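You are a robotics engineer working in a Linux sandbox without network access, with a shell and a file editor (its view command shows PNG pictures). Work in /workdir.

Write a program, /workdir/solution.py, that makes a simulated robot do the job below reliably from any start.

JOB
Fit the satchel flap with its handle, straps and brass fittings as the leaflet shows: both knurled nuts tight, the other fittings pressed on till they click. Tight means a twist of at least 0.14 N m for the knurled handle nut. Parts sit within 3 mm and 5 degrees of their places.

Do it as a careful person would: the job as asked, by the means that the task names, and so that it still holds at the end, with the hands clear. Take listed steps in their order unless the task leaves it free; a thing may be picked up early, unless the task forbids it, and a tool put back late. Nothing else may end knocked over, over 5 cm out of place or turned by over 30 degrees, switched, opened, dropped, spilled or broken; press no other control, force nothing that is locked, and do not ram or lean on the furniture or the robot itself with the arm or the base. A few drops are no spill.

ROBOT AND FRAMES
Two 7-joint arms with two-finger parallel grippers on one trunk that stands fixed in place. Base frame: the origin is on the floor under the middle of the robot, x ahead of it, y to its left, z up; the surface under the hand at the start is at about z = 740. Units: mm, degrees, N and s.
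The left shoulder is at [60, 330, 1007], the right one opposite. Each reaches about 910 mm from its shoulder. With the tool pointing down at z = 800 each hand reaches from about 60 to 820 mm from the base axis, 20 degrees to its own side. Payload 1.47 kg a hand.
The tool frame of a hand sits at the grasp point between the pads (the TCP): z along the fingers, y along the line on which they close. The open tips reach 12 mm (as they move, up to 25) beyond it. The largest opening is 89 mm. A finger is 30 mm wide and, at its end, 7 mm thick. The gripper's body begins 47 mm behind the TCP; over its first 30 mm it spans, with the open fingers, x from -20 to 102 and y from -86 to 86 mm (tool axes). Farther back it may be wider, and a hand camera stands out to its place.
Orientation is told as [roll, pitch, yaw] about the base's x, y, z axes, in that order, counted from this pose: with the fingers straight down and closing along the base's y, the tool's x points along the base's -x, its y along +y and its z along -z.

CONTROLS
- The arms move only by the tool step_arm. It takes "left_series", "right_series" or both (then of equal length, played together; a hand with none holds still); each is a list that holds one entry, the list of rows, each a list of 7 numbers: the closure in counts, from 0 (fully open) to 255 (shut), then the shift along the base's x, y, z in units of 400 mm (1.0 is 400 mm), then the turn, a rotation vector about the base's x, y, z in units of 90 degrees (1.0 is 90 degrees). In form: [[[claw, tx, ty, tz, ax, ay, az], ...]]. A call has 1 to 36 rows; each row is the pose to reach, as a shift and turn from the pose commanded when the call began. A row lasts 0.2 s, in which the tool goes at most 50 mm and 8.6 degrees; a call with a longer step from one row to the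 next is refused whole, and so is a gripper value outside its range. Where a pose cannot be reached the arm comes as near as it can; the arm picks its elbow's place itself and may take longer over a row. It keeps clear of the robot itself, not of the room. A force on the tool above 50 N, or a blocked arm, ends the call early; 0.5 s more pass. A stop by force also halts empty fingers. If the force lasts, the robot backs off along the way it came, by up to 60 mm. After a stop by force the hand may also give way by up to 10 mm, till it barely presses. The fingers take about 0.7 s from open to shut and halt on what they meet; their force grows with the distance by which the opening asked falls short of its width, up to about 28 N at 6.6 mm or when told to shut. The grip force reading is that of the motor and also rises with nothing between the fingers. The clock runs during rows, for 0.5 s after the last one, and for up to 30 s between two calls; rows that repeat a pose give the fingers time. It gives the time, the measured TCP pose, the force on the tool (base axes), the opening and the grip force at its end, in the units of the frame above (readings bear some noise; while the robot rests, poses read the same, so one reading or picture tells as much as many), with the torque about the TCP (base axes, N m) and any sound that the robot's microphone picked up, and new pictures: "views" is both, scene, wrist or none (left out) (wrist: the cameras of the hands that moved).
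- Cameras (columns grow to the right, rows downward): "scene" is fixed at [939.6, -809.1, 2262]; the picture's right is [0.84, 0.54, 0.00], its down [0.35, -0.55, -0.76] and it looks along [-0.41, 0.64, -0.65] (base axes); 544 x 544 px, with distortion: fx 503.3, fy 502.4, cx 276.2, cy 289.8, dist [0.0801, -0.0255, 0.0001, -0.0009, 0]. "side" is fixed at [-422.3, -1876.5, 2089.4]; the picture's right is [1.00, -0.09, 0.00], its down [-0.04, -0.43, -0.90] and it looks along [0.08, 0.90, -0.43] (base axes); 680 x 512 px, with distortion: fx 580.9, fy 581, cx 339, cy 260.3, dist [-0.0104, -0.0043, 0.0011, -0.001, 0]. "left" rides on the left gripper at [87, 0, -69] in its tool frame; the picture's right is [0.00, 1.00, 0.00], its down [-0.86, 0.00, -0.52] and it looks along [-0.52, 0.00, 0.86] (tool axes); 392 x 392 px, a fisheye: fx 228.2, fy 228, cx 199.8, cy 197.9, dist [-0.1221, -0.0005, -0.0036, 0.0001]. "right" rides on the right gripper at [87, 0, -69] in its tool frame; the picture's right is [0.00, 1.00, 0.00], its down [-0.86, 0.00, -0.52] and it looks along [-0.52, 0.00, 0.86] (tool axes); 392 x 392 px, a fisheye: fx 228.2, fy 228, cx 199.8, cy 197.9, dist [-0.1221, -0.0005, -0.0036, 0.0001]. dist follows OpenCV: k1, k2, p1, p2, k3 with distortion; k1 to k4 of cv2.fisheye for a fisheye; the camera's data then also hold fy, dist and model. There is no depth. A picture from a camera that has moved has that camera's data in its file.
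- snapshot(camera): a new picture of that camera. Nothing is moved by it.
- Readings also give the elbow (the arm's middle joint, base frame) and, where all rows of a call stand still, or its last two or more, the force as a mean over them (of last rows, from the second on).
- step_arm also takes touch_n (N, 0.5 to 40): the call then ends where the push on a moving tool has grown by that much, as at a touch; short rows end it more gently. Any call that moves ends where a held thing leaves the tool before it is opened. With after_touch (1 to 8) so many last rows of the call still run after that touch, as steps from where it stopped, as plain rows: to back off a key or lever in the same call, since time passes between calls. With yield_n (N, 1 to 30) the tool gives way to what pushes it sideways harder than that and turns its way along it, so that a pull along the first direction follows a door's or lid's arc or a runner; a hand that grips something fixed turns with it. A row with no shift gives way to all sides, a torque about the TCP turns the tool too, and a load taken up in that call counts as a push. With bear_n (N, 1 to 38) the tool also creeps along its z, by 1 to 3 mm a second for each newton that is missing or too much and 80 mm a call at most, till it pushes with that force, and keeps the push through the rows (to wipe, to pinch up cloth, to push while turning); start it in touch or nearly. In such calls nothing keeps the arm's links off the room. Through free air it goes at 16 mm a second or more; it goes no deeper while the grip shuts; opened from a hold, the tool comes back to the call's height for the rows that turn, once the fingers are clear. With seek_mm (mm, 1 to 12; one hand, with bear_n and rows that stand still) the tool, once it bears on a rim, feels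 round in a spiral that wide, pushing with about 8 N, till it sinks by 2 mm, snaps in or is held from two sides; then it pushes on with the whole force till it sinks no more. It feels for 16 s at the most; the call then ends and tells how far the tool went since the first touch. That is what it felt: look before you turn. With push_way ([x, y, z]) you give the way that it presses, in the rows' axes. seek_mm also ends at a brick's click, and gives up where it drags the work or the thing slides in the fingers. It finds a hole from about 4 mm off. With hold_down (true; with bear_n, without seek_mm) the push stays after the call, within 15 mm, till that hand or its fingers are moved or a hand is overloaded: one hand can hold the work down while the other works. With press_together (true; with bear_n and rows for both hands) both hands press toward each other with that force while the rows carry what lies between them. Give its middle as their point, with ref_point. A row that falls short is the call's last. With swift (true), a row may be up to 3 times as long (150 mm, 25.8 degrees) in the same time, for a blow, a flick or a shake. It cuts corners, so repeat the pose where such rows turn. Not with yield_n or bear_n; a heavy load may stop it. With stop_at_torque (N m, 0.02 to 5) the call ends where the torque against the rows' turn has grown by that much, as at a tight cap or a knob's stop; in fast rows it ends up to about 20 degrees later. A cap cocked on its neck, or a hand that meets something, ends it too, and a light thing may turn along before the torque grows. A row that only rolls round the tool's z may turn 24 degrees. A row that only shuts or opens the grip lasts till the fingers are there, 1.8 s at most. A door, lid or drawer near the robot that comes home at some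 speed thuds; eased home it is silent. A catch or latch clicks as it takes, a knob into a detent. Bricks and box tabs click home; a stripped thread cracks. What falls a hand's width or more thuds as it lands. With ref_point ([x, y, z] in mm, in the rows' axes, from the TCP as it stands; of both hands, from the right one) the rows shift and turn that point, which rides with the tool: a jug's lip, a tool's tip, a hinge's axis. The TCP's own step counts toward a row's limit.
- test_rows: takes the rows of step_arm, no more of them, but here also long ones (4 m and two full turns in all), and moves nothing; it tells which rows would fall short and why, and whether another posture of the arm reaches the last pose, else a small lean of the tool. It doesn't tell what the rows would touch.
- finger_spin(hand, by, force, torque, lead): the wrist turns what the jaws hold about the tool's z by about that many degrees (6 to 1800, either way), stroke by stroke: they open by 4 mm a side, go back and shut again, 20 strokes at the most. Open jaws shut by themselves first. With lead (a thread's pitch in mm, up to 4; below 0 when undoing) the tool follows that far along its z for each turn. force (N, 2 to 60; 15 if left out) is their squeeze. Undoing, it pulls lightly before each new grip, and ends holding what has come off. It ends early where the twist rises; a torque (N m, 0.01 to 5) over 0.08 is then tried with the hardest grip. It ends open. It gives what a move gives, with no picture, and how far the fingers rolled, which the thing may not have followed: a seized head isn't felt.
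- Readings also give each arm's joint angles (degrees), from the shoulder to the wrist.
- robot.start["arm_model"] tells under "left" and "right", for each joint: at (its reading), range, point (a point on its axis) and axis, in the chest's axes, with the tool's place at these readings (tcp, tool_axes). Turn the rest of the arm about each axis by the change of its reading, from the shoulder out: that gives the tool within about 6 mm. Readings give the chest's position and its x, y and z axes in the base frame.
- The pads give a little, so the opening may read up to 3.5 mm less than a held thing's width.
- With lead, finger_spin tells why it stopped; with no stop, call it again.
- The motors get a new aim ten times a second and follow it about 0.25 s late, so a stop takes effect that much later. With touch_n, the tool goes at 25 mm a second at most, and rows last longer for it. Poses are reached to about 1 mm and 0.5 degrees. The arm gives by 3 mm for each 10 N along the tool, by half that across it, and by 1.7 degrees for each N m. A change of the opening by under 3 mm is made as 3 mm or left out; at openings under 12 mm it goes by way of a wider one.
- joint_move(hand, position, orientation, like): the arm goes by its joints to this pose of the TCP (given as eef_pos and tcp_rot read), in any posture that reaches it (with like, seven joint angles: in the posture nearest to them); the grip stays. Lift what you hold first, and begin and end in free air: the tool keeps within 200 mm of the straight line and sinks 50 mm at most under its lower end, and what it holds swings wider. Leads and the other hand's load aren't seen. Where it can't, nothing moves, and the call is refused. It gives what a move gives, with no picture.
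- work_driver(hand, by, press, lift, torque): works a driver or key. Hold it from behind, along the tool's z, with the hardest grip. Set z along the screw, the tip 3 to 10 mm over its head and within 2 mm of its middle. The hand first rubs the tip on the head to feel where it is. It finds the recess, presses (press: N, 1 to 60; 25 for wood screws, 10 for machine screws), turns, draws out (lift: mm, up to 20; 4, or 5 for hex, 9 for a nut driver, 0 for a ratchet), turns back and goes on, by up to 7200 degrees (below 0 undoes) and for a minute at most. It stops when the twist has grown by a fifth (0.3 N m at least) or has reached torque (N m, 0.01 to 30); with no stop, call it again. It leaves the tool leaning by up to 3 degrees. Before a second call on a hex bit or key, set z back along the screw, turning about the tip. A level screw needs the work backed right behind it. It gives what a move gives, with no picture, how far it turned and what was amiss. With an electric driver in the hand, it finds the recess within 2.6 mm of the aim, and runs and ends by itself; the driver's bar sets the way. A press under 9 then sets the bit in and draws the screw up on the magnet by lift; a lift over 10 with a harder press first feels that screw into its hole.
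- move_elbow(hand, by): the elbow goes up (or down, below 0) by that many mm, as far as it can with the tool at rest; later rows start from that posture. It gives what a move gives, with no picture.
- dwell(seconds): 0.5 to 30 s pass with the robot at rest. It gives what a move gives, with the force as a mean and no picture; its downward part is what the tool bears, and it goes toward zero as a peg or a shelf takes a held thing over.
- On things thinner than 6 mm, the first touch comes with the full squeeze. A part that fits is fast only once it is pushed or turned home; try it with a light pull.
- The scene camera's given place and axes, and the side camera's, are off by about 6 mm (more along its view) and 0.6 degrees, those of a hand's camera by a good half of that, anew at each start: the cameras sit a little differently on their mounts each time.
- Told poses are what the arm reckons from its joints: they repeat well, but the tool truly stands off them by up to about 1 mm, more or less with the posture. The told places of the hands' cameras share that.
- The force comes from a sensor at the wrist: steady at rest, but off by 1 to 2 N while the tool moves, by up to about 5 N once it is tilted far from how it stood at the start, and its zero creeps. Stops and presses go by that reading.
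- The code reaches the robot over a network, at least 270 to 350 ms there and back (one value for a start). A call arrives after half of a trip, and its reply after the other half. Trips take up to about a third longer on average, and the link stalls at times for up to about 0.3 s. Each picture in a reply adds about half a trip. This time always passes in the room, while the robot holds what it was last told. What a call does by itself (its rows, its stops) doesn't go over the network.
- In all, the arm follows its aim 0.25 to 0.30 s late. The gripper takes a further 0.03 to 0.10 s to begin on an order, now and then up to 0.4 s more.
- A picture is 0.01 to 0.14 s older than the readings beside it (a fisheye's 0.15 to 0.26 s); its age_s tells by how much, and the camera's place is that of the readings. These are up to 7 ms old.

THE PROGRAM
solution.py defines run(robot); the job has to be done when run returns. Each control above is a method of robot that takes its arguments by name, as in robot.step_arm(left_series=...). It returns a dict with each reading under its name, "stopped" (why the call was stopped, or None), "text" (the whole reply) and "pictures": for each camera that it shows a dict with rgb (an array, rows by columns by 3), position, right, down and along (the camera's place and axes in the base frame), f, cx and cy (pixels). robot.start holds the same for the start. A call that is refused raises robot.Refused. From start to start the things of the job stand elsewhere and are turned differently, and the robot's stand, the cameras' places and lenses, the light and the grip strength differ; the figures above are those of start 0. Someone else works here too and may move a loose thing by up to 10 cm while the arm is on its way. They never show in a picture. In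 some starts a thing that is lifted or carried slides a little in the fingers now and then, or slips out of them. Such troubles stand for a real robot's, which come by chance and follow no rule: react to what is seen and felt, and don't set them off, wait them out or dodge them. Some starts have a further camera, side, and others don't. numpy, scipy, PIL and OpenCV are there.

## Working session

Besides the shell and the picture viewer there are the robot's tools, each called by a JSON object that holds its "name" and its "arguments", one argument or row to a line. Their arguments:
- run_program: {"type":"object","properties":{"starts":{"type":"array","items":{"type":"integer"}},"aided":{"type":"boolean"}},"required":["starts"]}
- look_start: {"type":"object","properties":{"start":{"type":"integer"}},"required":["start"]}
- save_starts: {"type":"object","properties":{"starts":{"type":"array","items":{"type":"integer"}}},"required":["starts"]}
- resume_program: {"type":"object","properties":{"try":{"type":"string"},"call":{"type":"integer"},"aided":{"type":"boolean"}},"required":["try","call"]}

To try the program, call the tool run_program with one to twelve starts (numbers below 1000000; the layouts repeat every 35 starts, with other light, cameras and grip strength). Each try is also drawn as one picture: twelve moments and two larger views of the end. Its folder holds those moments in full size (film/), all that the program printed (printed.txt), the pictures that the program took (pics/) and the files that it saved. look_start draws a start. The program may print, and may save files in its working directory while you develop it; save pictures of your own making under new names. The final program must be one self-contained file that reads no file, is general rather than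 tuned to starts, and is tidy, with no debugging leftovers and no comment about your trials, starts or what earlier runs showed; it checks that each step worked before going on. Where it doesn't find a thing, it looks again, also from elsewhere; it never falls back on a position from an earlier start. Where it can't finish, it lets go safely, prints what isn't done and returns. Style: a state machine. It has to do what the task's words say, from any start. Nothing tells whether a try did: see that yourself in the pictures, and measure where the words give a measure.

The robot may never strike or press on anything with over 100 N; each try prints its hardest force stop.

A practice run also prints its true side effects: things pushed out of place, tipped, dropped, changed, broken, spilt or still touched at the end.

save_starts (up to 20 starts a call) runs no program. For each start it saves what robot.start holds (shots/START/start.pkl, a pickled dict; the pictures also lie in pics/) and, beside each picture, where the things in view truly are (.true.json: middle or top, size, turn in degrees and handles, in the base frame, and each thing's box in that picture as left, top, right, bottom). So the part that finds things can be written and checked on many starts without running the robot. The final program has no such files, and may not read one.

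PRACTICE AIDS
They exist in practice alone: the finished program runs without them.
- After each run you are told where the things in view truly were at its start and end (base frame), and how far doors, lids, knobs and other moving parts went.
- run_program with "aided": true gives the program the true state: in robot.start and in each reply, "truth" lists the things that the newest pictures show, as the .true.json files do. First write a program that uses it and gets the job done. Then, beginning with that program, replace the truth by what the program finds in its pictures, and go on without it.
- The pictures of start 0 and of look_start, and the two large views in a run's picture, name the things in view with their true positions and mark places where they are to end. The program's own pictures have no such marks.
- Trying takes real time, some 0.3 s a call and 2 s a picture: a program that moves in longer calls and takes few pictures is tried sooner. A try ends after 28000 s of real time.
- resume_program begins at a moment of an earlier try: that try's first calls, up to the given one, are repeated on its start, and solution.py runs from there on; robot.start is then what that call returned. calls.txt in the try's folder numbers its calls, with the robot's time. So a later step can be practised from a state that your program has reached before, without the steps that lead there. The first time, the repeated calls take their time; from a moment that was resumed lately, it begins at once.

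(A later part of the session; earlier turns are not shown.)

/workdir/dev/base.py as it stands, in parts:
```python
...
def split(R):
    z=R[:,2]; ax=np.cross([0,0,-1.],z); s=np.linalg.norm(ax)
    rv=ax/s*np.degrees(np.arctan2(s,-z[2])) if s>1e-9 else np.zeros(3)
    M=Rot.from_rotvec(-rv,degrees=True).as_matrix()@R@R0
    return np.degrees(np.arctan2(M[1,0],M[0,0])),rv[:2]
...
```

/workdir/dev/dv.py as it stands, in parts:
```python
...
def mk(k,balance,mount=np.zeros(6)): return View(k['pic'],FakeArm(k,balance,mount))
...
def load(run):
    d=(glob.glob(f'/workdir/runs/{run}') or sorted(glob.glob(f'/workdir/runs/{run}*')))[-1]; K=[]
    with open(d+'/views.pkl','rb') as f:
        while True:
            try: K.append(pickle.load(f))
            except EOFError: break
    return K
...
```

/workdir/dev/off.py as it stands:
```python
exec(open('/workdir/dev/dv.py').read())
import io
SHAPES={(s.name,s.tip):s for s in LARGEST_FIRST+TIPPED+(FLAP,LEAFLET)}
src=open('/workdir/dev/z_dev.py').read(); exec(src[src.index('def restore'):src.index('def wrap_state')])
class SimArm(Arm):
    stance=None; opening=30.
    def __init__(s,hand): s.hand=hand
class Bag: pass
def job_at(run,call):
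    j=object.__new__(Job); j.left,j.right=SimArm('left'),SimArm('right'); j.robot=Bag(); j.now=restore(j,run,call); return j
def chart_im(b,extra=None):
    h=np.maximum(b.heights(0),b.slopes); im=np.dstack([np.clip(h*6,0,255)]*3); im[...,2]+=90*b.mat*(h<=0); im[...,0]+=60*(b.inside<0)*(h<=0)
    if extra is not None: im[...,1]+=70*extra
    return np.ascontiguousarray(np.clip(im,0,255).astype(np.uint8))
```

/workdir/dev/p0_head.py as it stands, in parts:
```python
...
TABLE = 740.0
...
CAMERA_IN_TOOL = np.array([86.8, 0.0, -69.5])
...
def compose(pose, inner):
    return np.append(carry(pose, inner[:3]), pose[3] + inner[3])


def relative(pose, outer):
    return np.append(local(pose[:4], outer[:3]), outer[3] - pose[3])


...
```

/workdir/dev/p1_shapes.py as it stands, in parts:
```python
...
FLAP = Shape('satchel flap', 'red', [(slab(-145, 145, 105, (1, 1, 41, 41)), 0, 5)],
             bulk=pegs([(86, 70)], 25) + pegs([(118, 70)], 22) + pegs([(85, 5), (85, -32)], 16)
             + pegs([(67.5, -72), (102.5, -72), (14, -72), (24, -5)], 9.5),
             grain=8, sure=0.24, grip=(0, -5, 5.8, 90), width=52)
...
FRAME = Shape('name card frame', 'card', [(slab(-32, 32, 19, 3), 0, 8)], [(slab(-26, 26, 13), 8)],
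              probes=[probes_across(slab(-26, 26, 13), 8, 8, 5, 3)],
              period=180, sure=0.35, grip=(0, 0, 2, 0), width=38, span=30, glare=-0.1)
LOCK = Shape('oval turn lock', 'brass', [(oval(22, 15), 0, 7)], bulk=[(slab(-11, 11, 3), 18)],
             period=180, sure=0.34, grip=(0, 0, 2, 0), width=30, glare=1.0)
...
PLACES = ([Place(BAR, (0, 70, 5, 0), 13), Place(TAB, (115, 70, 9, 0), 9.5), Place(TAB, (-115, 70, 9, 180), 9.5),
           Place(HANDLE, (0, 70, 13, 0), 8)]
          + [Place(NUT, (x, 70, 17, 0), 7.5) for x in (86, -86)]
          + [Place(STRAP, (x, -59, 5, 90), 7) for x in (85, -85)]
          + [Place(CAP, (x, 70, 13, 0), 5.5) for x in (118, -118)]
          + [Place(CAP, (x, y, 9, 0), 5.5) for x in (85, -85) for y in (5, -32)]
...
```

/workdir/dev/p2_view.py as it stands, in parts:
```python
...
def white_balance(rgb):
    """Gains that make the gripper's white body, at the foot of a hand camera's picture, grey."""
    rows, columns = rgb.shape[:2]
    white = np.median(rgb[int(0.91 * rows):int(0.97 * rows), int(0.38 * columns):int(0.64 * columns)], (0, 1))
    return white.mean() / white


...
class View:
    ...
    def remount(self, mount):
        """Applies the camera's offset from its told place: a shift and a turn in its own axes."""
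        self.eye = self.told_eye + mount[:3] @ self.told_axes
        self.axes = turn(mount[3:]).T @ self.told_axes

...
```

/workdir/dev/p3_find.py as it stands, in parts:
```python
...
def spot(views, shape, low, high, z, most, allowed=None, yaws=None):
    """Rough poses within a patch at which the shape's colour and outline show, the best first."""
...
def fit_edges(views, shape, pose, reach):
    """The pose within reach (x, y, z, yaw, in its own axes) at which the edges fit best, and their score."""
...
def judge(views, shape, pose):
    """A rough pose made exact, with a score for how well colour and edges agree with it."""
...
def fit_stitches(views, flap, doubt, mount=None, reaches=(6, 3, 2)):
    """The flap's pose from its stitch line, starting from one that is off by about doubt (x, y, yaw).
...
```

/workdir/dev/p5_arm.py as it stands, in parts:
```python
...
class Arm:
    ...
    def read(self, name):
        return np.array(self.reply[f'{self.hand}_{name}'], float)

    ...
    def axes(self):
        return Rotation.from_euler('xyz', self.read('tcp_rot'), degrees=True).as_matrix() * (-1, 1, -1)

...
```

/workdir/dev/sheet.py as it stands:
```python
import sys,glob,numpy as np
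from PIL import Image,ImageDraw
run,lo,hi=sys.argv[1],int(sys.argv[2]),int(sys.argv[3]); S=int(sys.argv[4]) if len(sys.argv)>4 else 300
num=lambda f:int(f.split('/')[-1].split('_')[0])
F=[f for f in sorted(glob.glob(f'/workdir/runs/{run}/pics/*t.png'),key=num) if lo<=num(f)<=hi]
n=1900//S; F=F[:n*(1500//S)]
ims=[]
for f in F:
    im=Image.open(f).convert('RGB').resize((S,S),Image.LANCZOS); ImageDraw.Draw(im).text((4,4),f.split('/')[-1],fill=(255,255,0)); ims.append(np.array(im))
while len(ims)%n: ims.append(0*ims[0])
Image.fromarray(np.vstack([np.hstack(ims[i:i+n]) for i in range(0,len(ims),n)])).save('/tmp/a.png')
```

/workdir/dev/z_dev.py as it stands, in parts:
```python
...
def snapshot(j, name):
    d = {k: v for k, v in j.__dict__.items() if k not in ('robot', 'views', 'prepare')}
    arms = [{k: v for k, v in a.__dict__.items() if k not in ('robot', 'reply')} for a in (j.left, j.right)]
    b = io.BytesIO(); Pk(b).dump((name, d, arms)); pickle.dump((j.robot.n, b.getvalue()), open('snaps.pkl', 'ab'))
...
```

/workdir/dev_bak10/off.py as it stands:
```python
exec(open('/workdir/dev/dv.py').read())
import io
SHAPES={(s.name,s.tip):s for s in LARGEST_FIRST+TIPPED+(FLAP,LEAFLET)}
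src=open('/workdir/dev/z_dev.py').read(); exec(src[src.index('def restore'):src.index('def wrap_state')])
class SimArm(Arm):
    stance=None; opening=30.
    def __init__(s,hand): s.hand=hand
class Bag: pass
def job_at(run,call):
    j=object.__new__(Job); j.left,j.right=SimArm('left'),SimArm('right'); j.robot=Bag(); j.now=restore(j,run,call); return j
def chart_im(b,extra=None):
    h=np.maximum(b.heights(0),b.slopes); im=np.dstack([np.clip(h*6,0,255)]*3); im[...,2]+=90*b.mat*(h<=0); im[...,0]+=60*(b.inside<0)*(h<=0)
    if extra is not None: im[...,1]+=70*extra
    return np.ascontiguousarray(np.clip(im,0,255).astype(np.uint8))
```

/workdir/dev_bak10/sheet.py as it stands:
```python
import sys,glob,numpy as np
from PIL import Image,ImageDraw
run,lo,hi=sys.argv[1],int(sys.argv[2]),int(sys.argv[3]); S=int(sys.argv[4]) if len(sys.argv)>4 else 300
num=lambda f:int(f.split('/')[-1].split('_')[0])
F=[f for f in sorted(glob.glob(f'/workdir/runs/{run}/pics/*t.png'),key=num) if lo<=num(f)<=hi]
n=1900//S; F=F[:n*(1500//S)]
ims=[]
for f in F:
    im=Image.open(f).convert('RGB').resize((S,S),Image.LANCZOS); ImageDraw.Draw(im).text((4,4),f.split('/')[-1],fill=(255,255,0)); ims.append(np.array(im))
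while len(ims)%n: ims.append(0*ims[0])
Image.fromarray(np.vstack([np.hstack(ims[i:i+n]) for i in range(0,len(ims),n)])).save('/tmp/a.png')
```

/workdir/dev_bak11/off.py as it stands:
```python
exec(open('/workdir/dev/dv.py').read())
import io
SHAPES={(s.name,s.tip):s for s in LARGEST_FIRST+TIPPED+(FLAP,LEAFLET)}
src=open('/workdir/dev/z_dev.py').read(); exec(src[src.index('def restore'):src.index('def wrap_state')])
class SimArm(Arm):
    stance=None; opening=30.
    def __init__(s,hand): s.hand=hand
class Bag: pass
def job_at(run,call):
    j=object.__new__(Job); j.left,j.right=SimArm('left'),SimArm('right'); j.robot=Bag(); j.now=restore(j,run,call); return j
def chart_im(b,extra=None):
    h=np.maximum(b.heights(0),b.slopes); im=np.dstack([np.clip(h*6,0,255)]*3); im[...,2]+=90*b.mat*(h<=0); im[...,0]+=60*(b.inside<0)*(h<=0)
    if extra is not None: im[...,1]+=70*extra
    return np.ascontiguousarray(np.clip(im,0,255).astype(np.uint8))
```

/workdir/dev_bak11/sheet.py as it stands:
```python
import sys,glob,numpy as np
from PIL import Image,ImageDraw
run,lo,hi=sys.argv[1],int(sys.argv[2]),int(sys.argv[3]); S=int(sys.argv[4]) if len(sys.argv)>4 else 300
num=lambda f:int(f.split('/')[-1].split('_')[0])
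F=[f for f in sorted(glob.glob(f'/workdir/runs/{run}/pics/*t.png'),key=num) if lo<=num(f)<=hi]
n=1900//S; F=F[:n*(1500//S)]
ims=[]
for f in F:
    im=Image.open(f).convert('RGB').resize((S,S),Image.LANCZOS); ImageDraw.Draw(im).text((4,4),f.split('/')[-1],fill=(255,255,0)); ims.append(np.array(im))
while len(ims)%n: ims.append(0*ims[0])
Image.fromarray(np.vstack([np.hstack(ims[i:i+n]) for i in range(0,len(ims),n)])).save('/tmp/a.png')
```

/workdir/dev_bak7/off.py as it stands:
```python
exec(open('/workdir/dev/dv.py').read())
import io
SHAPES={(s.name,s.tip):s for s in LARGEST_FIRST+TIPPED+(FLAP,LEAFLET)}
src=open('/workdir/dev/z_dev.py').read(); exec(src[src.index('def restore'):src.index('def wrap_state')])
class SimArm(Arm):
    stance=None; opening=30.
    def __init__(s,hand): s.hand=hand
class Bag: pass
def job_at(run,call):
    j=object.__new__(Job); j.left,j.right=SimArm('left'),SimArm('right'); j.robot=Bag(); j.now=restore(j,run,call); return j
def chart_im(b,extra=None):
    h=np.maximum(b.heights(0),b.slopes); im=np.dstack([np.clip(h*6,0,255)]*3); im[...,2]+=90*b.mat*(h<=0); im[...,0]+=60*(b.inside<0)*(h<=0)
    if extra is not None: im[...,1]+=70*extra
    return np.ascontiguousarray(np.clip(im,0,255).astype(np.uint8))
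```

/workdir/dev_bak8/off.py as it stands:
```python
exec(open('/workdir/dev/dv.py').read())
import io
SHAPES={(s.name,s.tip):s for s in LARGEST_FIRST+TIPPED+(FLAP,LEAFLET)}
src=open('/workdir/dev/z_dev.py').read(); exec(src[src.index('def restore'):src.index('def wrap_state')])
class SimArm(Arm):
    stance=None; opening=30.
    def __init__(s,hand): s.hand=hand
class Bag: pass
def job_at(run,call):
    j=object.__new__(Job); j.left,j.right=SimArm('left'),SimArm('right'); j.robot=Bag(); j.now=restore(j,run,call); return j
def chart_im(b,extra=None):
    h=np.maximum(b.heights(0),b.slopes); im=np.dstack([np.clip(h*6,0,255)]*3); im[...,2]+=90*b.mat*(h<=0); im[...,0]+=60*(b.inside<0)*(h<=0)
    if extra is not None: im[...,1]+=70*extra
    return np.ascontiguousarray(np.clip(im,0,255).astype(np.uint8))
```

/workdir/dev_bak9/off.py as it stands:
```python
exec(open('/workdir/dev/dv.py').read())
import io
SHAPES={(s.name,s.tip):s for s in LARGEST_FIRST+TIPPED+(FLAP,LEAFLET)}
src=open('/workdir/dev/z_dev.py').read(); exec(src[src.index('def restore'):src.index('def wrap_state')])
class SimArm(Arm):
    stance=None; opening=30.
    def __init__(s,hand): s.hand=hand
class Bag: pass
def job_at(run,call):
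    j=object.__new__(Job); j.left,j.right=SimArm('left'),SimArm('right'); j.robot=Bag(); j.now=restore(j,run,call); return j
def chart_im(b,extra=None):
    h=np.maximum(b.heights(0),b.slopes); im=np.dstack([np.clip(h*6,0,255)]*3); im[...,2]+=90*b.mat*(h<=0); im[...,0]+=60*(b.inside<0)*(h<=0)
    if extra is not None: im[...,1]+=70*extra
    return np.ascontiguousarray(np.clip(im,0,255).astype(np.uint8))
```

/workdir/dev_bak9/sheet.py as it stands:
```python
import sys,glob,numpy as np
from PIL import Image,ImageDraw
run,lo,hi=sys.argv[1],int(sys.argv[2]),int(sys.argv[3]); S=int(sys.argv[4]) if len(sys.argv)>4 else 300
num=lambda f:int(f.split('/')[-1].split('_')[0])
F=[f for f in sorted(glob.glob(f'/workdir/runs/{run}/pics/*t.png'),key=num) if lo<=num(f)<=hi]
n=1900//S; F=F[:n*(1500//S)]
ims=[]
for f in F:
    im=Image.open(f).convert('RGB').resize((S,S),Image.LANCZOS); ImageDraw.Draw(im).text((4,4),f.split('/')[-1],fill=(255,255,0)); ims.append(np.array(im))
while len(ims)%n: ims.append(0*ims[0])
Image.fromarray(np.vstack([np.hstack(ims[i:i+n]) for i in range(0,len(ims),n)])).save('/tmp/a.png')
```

View /tmp/a.png

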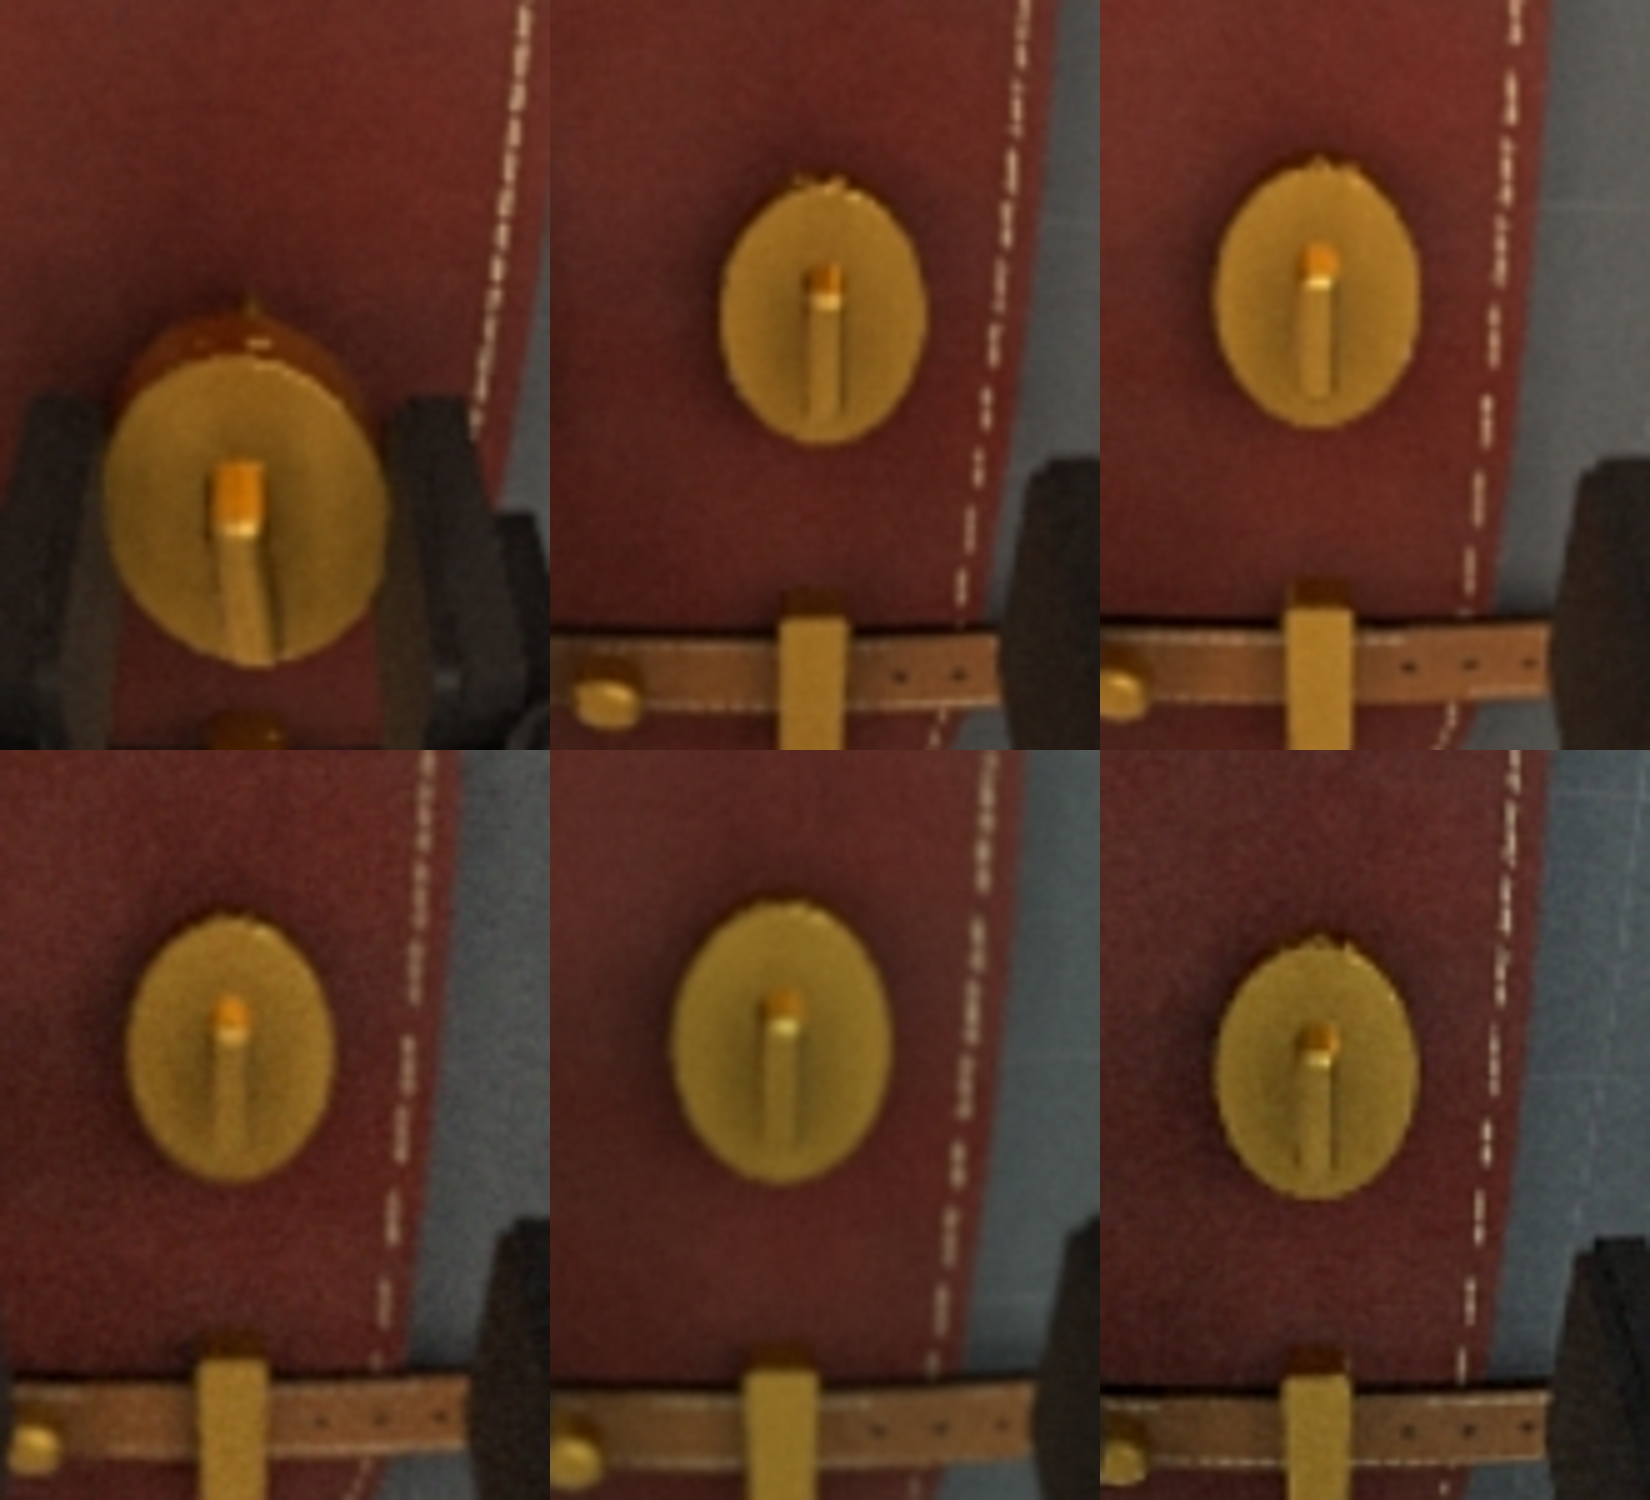

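```bash
cd /workdir; python3 dev/sheet.py 070_start5019 30 500 210; sed -n 20,130p runs/070_start5019/calls.txt | sed 's/ s step_arm//; s/ s test_rows/T/' | tr '\n' ';'
```

```text
20 61.2;21 96.1;22 98.0 s joint_move;23 98.4T;24 103.1;25 107.0;26 108.5;27 109.7T;28 113.6;29 117.3;30 118.9;31 122.2;32 123.5;33 125.2;34 125.6T;35 128.1;36 129.1T;37 133.6;38 137.6;39 138.9;40 140.2T;41 143.9;42 147.6;43 149.1;44 152.1;45 153.4;46 155.1;47 155.5T;48 158.0;49 158.8T;50 163.3;51 167.1;52 168.5;53 169.9T;54 173.8;55 177.5;56 179.0;57 182.0;58 183.2;59 184.9;60 185.3T;61 187.8;62 188.7T;63 192.6;64 196.5;65 200.3;66 201.6;67 203.0T;68 208.1;69 209.5;70 212.6;71 213.9;72 215.6;73 216.0T;74 218.5;75 219.4T;76 223.8;77 227.6;78 229.0;79 230.3T;80 234.1;81 237.8;82 239.2;83 242.0;84 246.1;85 249.6;86 250.9;87 253.4;88 254.7;89 256.0;90 258.8;91 260.4;92 262.9;93 264.1;94 265.3;95 268.1;96 269.4;97 272.0;98 273.1;99 274.4;100 277.6;101 278.9;102 281.6;103 282.7;104 284.1;105 288.0;106 290.1;107 292.6;108 293.8;109 295.1;110 297.8;111 299.1;112 301.6;113 302.7;114 304.1;115 307.0;116 308.4;117 310.9;118 312.0;119 313.4;120 316.2;121 317.5;122 320.1;123 321.2;124 322.5;125 325.4;126 326.8;127 329.3;128 330.4;129 331.7;130 334.8;
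```

View /tmp/a.png

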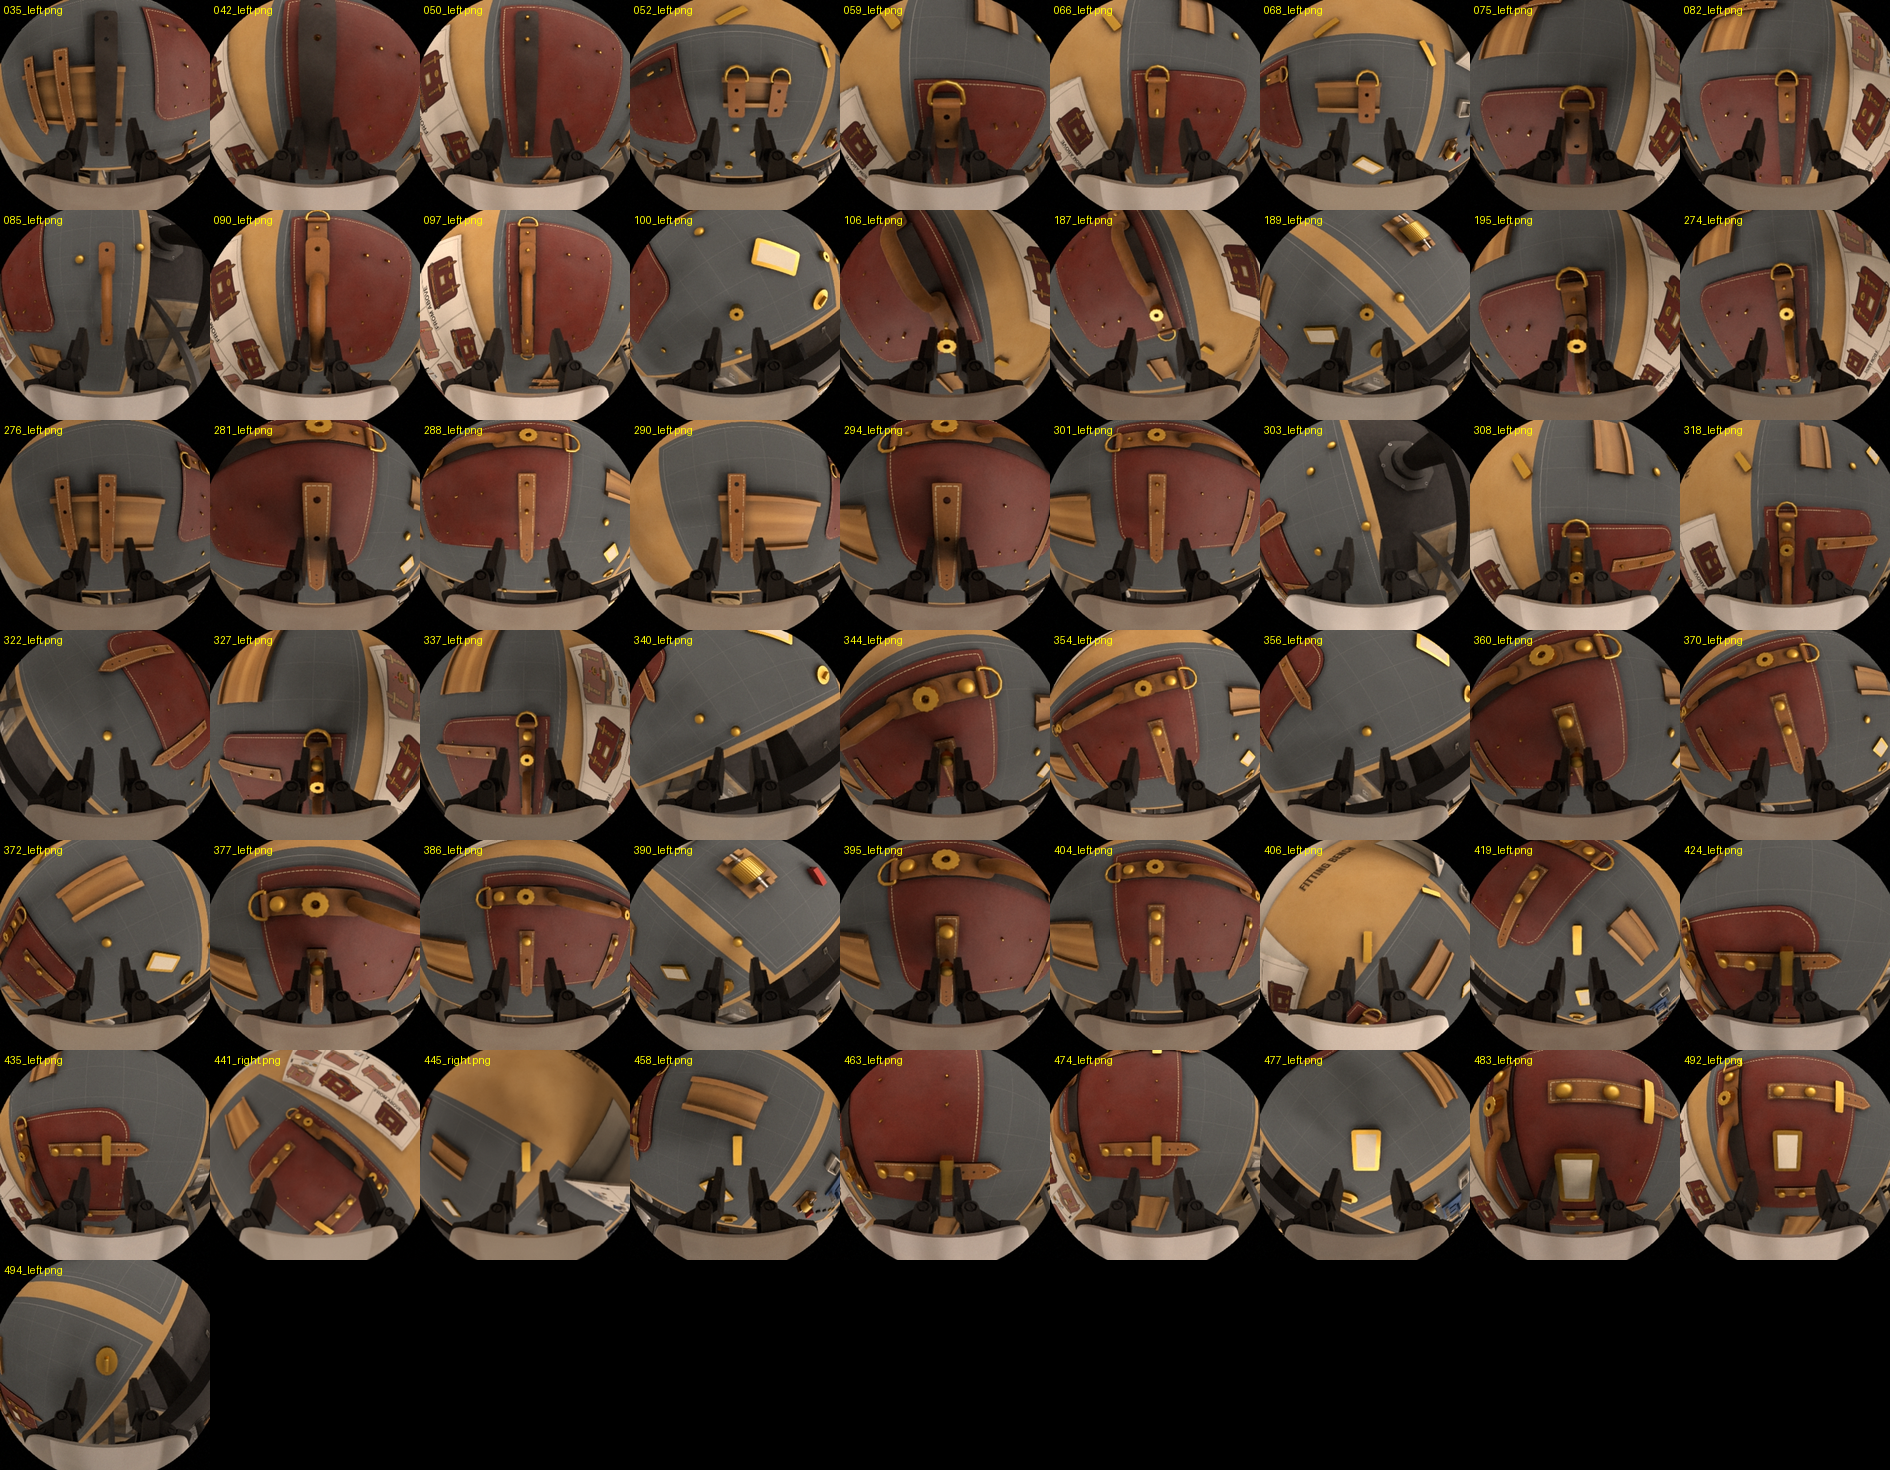

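```bash
cd /workdir; sed -n 436,461p runs/070_start5019/calls.txt | tr '\n' ';'; python3 - <<'E'
import re
L=[l.split() for l in open('/workdir/runs/070_start5019/calls.txt')]
t=[float(l[1]) for l in L]
print([(int(l[0]),round(b-a,1)) for l,a,b in zip(L[1:],t,t[1:]) if 436<int(l[0])<462 or int(l[0])>483])
E
cat > solution.py <<'E'
def run(robot):
    print(robot.start['text'][:900])
    r = robot.snapshot(camera='left')
    for t in r.get('truth') or []:
        if 'lock' in t['name'] or 'flap' in t['name'] or 'frame' in t['name']: print(t)
E
```

```text
436 1013.1 s step_arm;437 1015.0 s step_arm;438 1016.3 s step_arm;439 1018.0 s step_arm;440 1018.4 s test_rows;441 1021.0 s step_arm;442 1022.0 s test_rows;443 1027.0 s step_arm;444 1030.9 s step_arm;445 1032.8 s step_arm;446 1034.2 s test_rows;447 1035.9 s step_arm;448 1037.0 s step_arm;449 1038.6 s step_arm;450 1039.7 s step_arm;451 1041.2 s step_arm;452 1042.9 s step_arm;453 1043.3 s test_rows;454 1046.5 s step_arm;455 1047.2 s test_rows;456 1050.4 s step_arm;457 1054.3 s step_arm;458 1055.7 s step_arm;459 1057.0 s test_rows;460 1060.7 s step_arm;461 1064.2 s step_arm;[(437, 1.9), (438, 1.3), (439, 1.7), (440, 0.4), (441, 2.6), (442, 1.0), (443, 5.0), (444, 3.9), (445, 1.9), (446, 1.4), (447, 1.7), (448, 1.1), (449, 1.6), (450, 1.1), (451, 1.5), (452, 1.7), (453, 0.4), (454, 3.2), (455, 0.7), (456, 3.2), (457, 3.9), (458, 1.4), (459, 1.3), (460, 3.7), (461, 3.5), (484, 17.6), (485, 1.9), (486, 1.9), (487, 2.0), (488, 2.0), (489, 1.8), (490, 2.4), (491, 1.4), (492, 1.1), (493, 1.8), (494, 1.7), (495, 0.4), (496, 2.3), (497, 3.9), (498, 1.5), (499, 1.9), (500, 1.9), (501, 1.9), (502, 1.9), (503, 1.4), (504, 1.8), (505, 0.3), (506, 2.6), (507, 0.7), (508, 4.3), (509, 3.1), (510, 1.4)]
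```

{"name": "resume_program", "arguments": {
  "try": "070_start5019",
  "call": 445,
  "aided": true
}}

```text
start 5019: the program ran to its end; ended at 1034 s after 1 calls; force stops 0; side effects: bag lock is still touched; picture: runs/071_start5019/film.png
truly, at the start (base frame, mm): satchel flap middle [663.0, 241.0, 753.0], turned -86.0 degrees; handle bar middle [613.0, 460.0, 756.0], turned -6.0 degrees; pointed strap middle [620.0, 519.0, 756.0], turned -96.0 degrees; pointed strap middle [627.0, 579.0, 756.0], turned -96.0 degrees; ring tab middle [696.0, 13.0, 758.0], turned 0.0 degrees; ring tab middle [696.0, -47.0, 758.0], turned 0.0 degrees; rolled handle middle [449.0, 310.0, 765.0], turned -90.0 degrees; knurled handle nut middle [492.0, 33.0, 748.0], turned -6.0 degrees; strap keeper middle [774.0, -144.0, 744.0], turned 33.0 degrees; knurled handle nut middle [514.0, -144.0, 748.0], turned -18.0 degrees; strap keeper middle [811.0, 20.0, 744.0], turned -54.0 degrees; rivet cap middle [417.0, 73.0, 745.0], turned 67.0 degrees; rivet cap middle [490.0, 237.0, 745.0], turned 122.0 degrees; rivet cap middle [497.0, -191.0, 745.0], turned 33.0 degrees; rivet cap middle [460.0, 106.0, 745.0], turned -3.0 degrees; rivet cap middle [399.0, 215.0, 745.0], turned 131.0 degrees
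truly, at the end (base frame, mm): satchel flap middle [664.0, 241.0, 753.0], turned -89.0 degrees; handle bar middle [734.0, 242.0, 747.0], turned -88.0 degrees; pointed strap middle [608.0, 155.0, 747.0], turned -88.0 degrees; pointed strap middle [603.0, 324.0, 747.0], turned -88.0 degrees; ring tab middle [737.0, 129.0, 753.0], turned -88.0 degrees; ring tab middle [732.0, 357.0, 753.0], turned 92.0 degrees; rolled handle middle [734.0, 243.0, 778.0], turned -89.0 degrees; knurled handle nut middle [736.0, 157.0, 765.0], turned 83.0 degrees; strap keeper middle [590.0, 324.0, 750.0], turned -88.0 degrees; knurled handle nut middle [732.0, 329.0, 765.0], turned 101.0 degrees; strap keeper middle [594.0, 154.0, 750.0], turned -88.0 degrees; rivet cap middle [671.0, 156.0, 754.0], turned 85.0 degrees; rivet cap middle [731.0, 361.0, 758.0], turned 156.0 degrees; rivet cap middle [630.0, 325.0, 754.0], turned 71.0 degrees; rivet cap middle [634.0, 155.0, 754.0], turned 10.0 degrees; rivet cap middle [667.0, 326.0, 754.0], turned -98.0 degrees
time: 1032.8
left_eef_pos: [442.6, -104.5, 766.2]
left_tcp_rot: [0.2, -0.2, 114.3]
left_ft_force: [-0.2, 0.2, 0.3]
left_mean force: [-0.03, -0.08, 0.23]
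left_wrist_torque: [-0.01, -0.03, 0.01]
left_gripper_width: 30.0
left_gripper_force: 28.3
left_joint angles: [35.1, 37.3, 15.4, 101.0, -13.2, 43.8, -8.6]
left_elbow: [230.2, 193.9, 1210.0]
right_eef_pos: [331.1, -639.4, 1060.1]
right_tcp_rot: [0.0, 0.0, 131.1]
right_ft_force: [0.4, 0.4, 0.1]
right_mean force: [0.48, 0.43, 0.1]
right_wrist_torque: [-0.08, 0.08, -0.02]
right_gripper_width: 23.9
right_gripper_force: 0.1
right_joint angles: [-47.5, -13.2, -1.1, 115.5, -0.3, 77.7, 0.3]
right_elbow: [49.0, -318.8, 1303.9]
left joints allow a turn about the tool's z of: [190.0, -220.0]
chest position: [-0.0, 0.1, 1006.9]
chest axes: [[1.0, 0.0, 0.0], [0.0, 1.0, 0.0], [0.0, 0.0, 1.0]]
{'name': 'satchel flap', 'centre': [664.0, 241.0, 753.0], 'size': [290.0, 210.0, 25.0], 'yaw': -89.0, 'tilt': 0, 'foot_top_z': [740.0, 765.0]}
```

```bash
cd /workdir; cp solution.py /tmp/probe.py; cp dev/final_v4.txt solution.py; ls -d runs/071*; ls runs/071*/pics | tail
```

```text
runs/071_start5019
499_left.json
499_left.png
```

```bash
cd /workdir; cp /tmp/probe.py solution.py
```

```text
(no output)
```

{"name": "resume_program", "arguments": {
  "try": "070_start5019",
  "call": 490
}}

```text
start 5019: the program ran to its end; ended at 1129 s after 1 calls; force stops 0; side effects: bag lock is still touched; picture: runs/072_start5019/film.png
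truly, at the start (base frame, mm): satchel flap middle [663.0, 241.0, 753.0], turned -86.0 degrees; handle bar middle [613.0, 460.0, 756.0], turned -6.0 degrees; pointed strap middle [620.0, 519.0, 756.0], turned -96.0 degrees; pointed strap middle [627.0, 579.0, 756.0], turned -96.0 degrees; ring tab middle [696.0, 13.0, 758.0], turned 0.0 degrees; ring tab middle [696.0, -47.0, 758.0], turned 0.0 degrees; rolled handle middle [449.0, 310.0, 765.0], turned -90.0 degrees; knurled handle nut middle [492.0, 33.0, 748.0], turned -6.0 degrees; strap keeper middle [774.0, -144.0, 744.0], turned 33.0 degrees; knurled handle nut middle [514.0, -144.0, 748.0], turned -18.0 degrees; strap keeper middle [811.0, 20.0, 744.0], turned -54.0 degrees; rivet cap middle [417.0, 73.0, 745.0], turned 67.0 degrees; rivet cap middle [490.0, 237.0, 745.0], turned 122.0 degrees; rivet cap middle [497.0, -191.0, 745.0], turned 33.0 degrees; rivet cap middle [460.0, 106.0, 745.0], turned -3.0 degrees; rivet cap middle [399.0, 215.0, 745.0], turned 131.0 degrees
truly, at the end (base frame, mm): satchel flap middle [664.0, 241.0, 753.0], turned -89.0 degrees; handle bar middle [734.0, 242.0, 747.0], turned -88.0 degrees; pointed strap middle [608.0, 155.0, 747.0], turned -88.0 degrees; pointed strap middle [603.0, 324.0, 747.0], turned -88.0 degrees; ring tab middle [737.0, 129.0, 753.0], turned -88.0 degrees; ring tab middle [732.0, 357.0, 753.0], turned 92.0 degrees; rolled handle middle [734.0, 243.0, 778.0], turned -89.0 degrees; knurled handle nut middle [736.0, 157.0, 765.0], turned 83.0 degrees; strap keeper middle [590.0, 324.0, 750.0], turned -88.0 degrees; knurled handle nut middle [732.0, 329.0, 765.0], turned 101.0 degrees; strap keeper middle [594.0, 154.0, 750.0], turned -88.0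 degrees; rivet cap middle [731.0, 361.0, 758.0], turned 156.0 degrees; rivet cap middle [630.0, 325.0, 754.0], turned 71.0 degrees; rivet cap middle [667.0, 326.0, 754.0], turned -98.0 degrees; oval turn lock middle [609.0, 442.0, 754.0], turned 79.0 degrees; name card frame middle [659.0, 241.0, 749.0], turned -89.0 degrees
time: 1128.0
left_eef_pos: [606.9, 429.8, 769.4]
left_tcp_rot: [-0.3, -0.5, 78.8]
left_ft_force: [0.9, 0.7, 2.2]
left_mean force: [2.07, -0.41, 7.86]
left_wrist_torque: [0.12, -0.06, 0.0]
left_gripper_width: 30.0
left_gripper_force: 28.3
left_joint angles: [-20.0, 32.2, 10.6, 108.2, -9.4, 39.9, -105.1]
left_elbow: [251.2, 388.9, 1227.0]
right_eef_pos: [331.1, -639.5, 1060.1]
right_tcp_rot: [0.0, 0.0, 131.1]
right_ft_force: [0.3, 0.8, -0.3]
right_mean force: [0.37, 0.72, -0.29]
right_wrist_torque: [-0.13, 0.08, 0.0]
right_gripper_width: 23.9
right_gripper_force: 0.1
right_joint angles: [-47.4, -13.2, -1.2, 115.5, -0.3, 77.7, 0.3]
right_elbow: [49.0, -318.8, 1303.9]
left joints allow a turn about the tool's z of: [100.0, -320.0]
chest position: [-0.0, 0.1, 1006.9]
chest axes: [[1.0, 0.0, 0.0], [0.0, 1.0, 0.0], [0.0, 0.0, 1.0]]
```

```bash
cd /workdir; cp dev/final_v4.txt solution.py; cmp solution.py runs/070_start5019/solution.py && echo restored
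cat > /tmp/k4.py <<'E'
exec(open('/workdir/dev/off.py').read())
def pic(path,opening):
    p=json.load(open(path[:-3]+'json')); p['rgb']=np.array(Image.open(path).convert('RGB'))
    C=np.array([p['right'],p['down'],p['along']]).T
    T=np.array([[0,1,0],[-0.857,0,-0.515],[-0.515,0,0.857]]).T
    u,_,v=np.linalg.svd(C@T.T); axes=u@v
    k=dict(pic=p,axes=axes,opening=opening,tcp=np.array(p['position'])-axes@CAMERA_IN_TOOL)
    return k
num=lambda f:int(f.split('/')[-1].split('_')[0])
for d in sorted(glob.glob('/workdir/runs/069_*')+glob.glob('/workdir/runs/070_*')):
    F=sorted(glob.glob(d+'/pics/*_left.png'),key=num); k0=pic(F[1],89); bal=white_balance(k0['pic']['rgb'])
    two='5012' in d
    k=pic(F[-2 if two else -1],89); v=mk(k,bal)
    flap=max((judge([v],FLAP,p) for p in spot([v],FLAP,(300,0),(900,600),TABLE,3)),key=lambda m:m[0])[1]
    views=[v,mk(pic(F[-3 if two else -2],52),bal)]
    flap,mount,n=fit_stitches(views,flap,(8,8,2),np.zeros(6),(24,10,6,3,2))
    for w in views: w.remount(mount)
    out=[]
    for pl in PLACES:
        if pl.shape in (FRAME,LOCK):
            at=compose(flap,np.array(pl.pose,float)); seen,s=fit_edges(views[:1] if pl.shape is FRAME else views,pl.shape,at,(5,5,0,8)); out.append((relative(at,seen)[[0,1,3]].round(1).tolist(),round(float(s),2)))
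    print(d[-13:],n,out,flush=True)
E
timeout 400 python3 /tmp/k4.py
```

```text
restored
069_start4028 46 [([-3.9, -1.5, 12.4], 0.15), ([1.9, -4.7, 10.8], 0.21)]
069_start4036 86 [([-3.8, -7.0, -11.4], 0.29), ([-6.5, -7.3, 12.5], 0.3)]
069_start4037 30 [([-1.2, -4.9, 3.1], 0.21), ([5.7, -6.3, 2.0], 0.28)]
069_start4038 46 [([5.2, 2.0, 9.8], 0.13), ([1.0, -4.3, 13.1], 0.18)]
069_start4040 75 [([1.0, -6.9, -12.6], 0.22), ([2.9, -6.8, -10.0], 0.19)]
069_start4042 114 [([5.9, -2.8, 12.6], 0.18), ([6.1, -2.8, -8.9], 0.4)]
069_start4044 52 [([-7.0, 5.1, 9.4], 0.34), ([-6.6, -6.8, 15.4], 0.39)]
069_start4057 146 [([-0.6, 5.5, 12.1], 0.22), ([2.7, -1.0, 15.4], 0.24)]
070_start5010 72 [([-0.9, -3.4, 9.8], 0.2), ([4.6, -7.0, -0.5], 0.26)]
070_start5012 106 [([-4.0, 5.7, -1.4], 0.17), ([-7.1, 2.6, 15.4], 0.14)]
070_start5019 81 [([3.3, 2.1, -1.0], 0.2), ([-5.3, -1.9, 14.4], 0.22)]
070_start5026 48 [([-3.9, 1.5, 9.3], 0.18), ([-5.3, -2.0, -14.5], 0.24)]
070_start5028 31 [([4.0, 5.8, 12.6], 0.26), ([0.6, -1.4, -14.4], 0.25)]
070_start5031 54 [([4.7, -6.2, -12.6], 0.18), ([-3.3, -5.9, -7.0], 0.21)]
070_start5035 105 [([-2.9, -3.3, 12.6], 0.15), ([-1.0, -5.3, 1.3], 0.21)]
070_start5039 109 [([1.4, 6.9, 12.6], 0.24), ([5.1, 0.1, 15.4], 0.27)]
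```

```bash
cd /workdir; python3 - <<'E'
s=open('/tmp/k4.py').read()
s=s.replace("    flap=max((judge([v],FLAP,p) for p in spot([v],FLAP,(300,0),(900,600),TABLE,3)),key=lambda m:m[0])[1]\n","    x,y,a=END[int(d[-4:])]; flap=np.array([x,y,TABLE,a],float)\n")
s=s.replace("num=lambda","END={4036:(677,345,-92),4038:(642,278,-81),4040:(644,238,-96),4042:(649,210,-90),4044:(598,273,-98),4057:(630,253,-89),4028:(665,236,-96),4037:(545,205,-104),5010:(545,275,-89),5012:(588,272,88),5019:(657,243,-88),5026:(606,223,-91),5028:(661,226,-88),5031:(590,339,-93),5035:(664,204,-94),5039:(656,288,-90)}\nnum=lambda")
s=s.replace("fit_stitches(views,flap,(8,8,2),np.zeros(6),(24,10,6,3,2))","fit_stitches(views,flap,(1,1,1),np.zeros(6),(14,10,6,3,2))")
s=s.replace("print(d[-13:],n,out","print(d[-13:],n,flap.round(1),mount.round(1),out")
open('/tmp/k4.py','w').write(s)
E
timeout 400 python3 /tmp/k4.py; sed -n '/^def fit_stitches/,/^def /p' dev/p3_find.py; grep -n 'CAMERA_IN_TOOL =' -A2 dev/p*.py
```

```text
069_start4028 136 [664.4 237.1 740.  -96. ] [ 3.7  0.4 -5.2  0.   0.1 -0.2] [([0.2, -0.2, 0.5], 0.58), ([-0.8, -0.2, 0.8], 0.58)]
069_start4036 225 [677.5 343.3 740.  -91.6] [ 2.6  4.2  1.8 -0.1  0.   0.1] [([0.2, -0.2, 0.3], 0.67), ([0.8, -0.2, 0.6], 0.73)]
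069_start4037 106 [ 544.4  205.   740.  -104.2] [ 1.1  3.1  4.   0.1 -0.  -0.3] [([0.5, -0.7, 0.3], 0.56), ([-0.6, -0.3, 2.1], 0.57)]
069_start4038 164 [640.7 277.8 740.  -80.8] [-2.4  4.4  2.2 -0.1  0.1 -0.1] [([-0.2, -0.3, 0.0], 0.59), ([-1.0, -0.2, -0.2], 0.61)]
069_start4040 232 [644.3 237.1 740.  -96.6] [ 2.5  3.9 -3.2 -0.  -0.1  1.2] [([0.2, -0.2, 0.1], 0.66), ([-0.7, -0.1, 0.5], 0.65)]
069_start4042 279 [649.3 208.8 740.  -89.8] [ 0.5  3.6 -7.2 -0.2 -0.3 -0. ] [([-0.1, -0.2, -0.1], 0.68), ([-0.8, -0.1, -0.6], 0.69)]
069_start4044 208 [597.3 273.6 740.  -97.6] [-1.7  0.9 -0.4 -0.5 -0.   0. ] [([-0.1, -0.3, 0.2], 0.66), ([0.7, -0.3, -0.4], 0.75)]
069_start4057 268 [629.5 253.3 740.  -89. ] [-3.2 -1.   5.4 -0.1  0.2 -0. ] [([-0.1, -0.5, 0.3], 0.67), ([-0.7, -0.1, 0.4], 0.7)]
070_start5010 247 [544.3 274.1 740.  -88.6] [-0.2  0.1  1.4  0.1  0.3  0.3] [([-0.4, -0.4, 0.1], 0.64), ([-0.8, -0.2, 0.2], 0.69)]
070_start5012 137 [587.8 272.5 740.   88.2] [ 0.6  0.1  3.   0.2  0.2 -0.1] [([0.3, 0.5, -0.3], 0.59), ([0.3, -0.0, 0.3], 0.6)]
070_start5019 242 [656.9 242.8 740.  -88.7] [ 1.2  4.5  2.8  0.  -0.1  0. ] [([0.0, -0.2, -0.1], 0.64), ([-0.8, -0.2, 0.0], 0.65)]
070_start5026 179 [603.6 224.  740.  -90.7] [-1.5  3.2  1.9  0.1  0.2 -0.1] [([0.0, -0.3, 0.2], 0.61), ([-0.8, -0.1, 2.1], 0.62)]
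070_start5028 172 [659.9 225.5 740.  -87.8] [-1.5  4.  11.5  0.3  0.2 -0. ] [([0.1, 0.0, -0.1], 0.59), ([-0.3, -0.3, 0.4], 0.61)]
070_start5031 196 [591.5 339.7 740.  -93.3] [ 2.  -0.4 -2.2 -0.3  0.1 -0.4] [([-0.2, -0.1, 0.2], 0.63), ([0.4, -0.4, 0.0], 0.7)]
070_start5035 261 [664.2 203.8 740.  -94.6] [ 3.5  2.1  1.  -0.3 -0.   0.3] [([0.1, -0.2, -0.2], 0.69), ([-0.7, -0.0, 0.0], 0.69)]
070_start5039 228 [655.6 288.2 740.  -89.9] [-3.3  1.2 -7.9 -0.1  0.1  0.4] [([-0.2, -0.2, 0.1], 0.63), ([-0.7, -0.2, -0.1], 0.65)]
def fit_stitches(views, flap, doubt, mount=None, reaches=(6, 3, 2)):
    """The flap's pose from its stitch line, starting from one that is off by about doubt (x, y, yaw).
    Given a mount, the camera's mount is fitted too. Also tells how many points of the line agree."""
    start = np.r_[flap[:2], flap[3], () if mount is None else mount]
    spread = np.r_[doubt, () if mount is None else (4, 4, 4, 0.4, 0.4, 0.4)]

    def pose_in(guess):
        return np.r_[guess[:2], TABLE, guess[2]]

    def misses(guess):
        found = []
        for view, (shown, points, pixels) in zip(views, sightings):
            if mount is not None:
                view.remount(guess[3:])
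            line = carry(pose_in(guess), STITCHES[0][shown] + STITCH_HEIGHT * UP)
            tangents = carry((0, 0, 0, guess[2]), STITCHES[1][shown])
            uv, normals = view.across(line + tangents * ((points - line) * tangents).sum(1, keepdims=True), tangents)
            found.append(((pixels - uv) * normals).sum(1))
        return np.concatenate(found)

    guess = start
    for reach in reaches:
        sightings = [stitches_in(view, pose_in(guess), reach) for view in views]
        guess = least_squares(lambda g: np.r_[misses(g), 0.5 * (g - start) / spread], guess,
                              loss='soft_l1', f_scale=0.3, x_scale=spread, max_nfev=25).x
        agreeing = int((np.abs(misses(guess)) < 0.6).sum())
    return pose_in(guess), guess[3:], agreeing
dev/p0_head.py:24:CAMERA_IN_TOOL = np.array([86.8, 0.0, -69.5])
dev/p0_head.py-25-BAD_DATA = (ValueError, IndexError, cv2.error)      # raised where a picture or a plan holds too little to go by
dev/p0_head.py-26-
```

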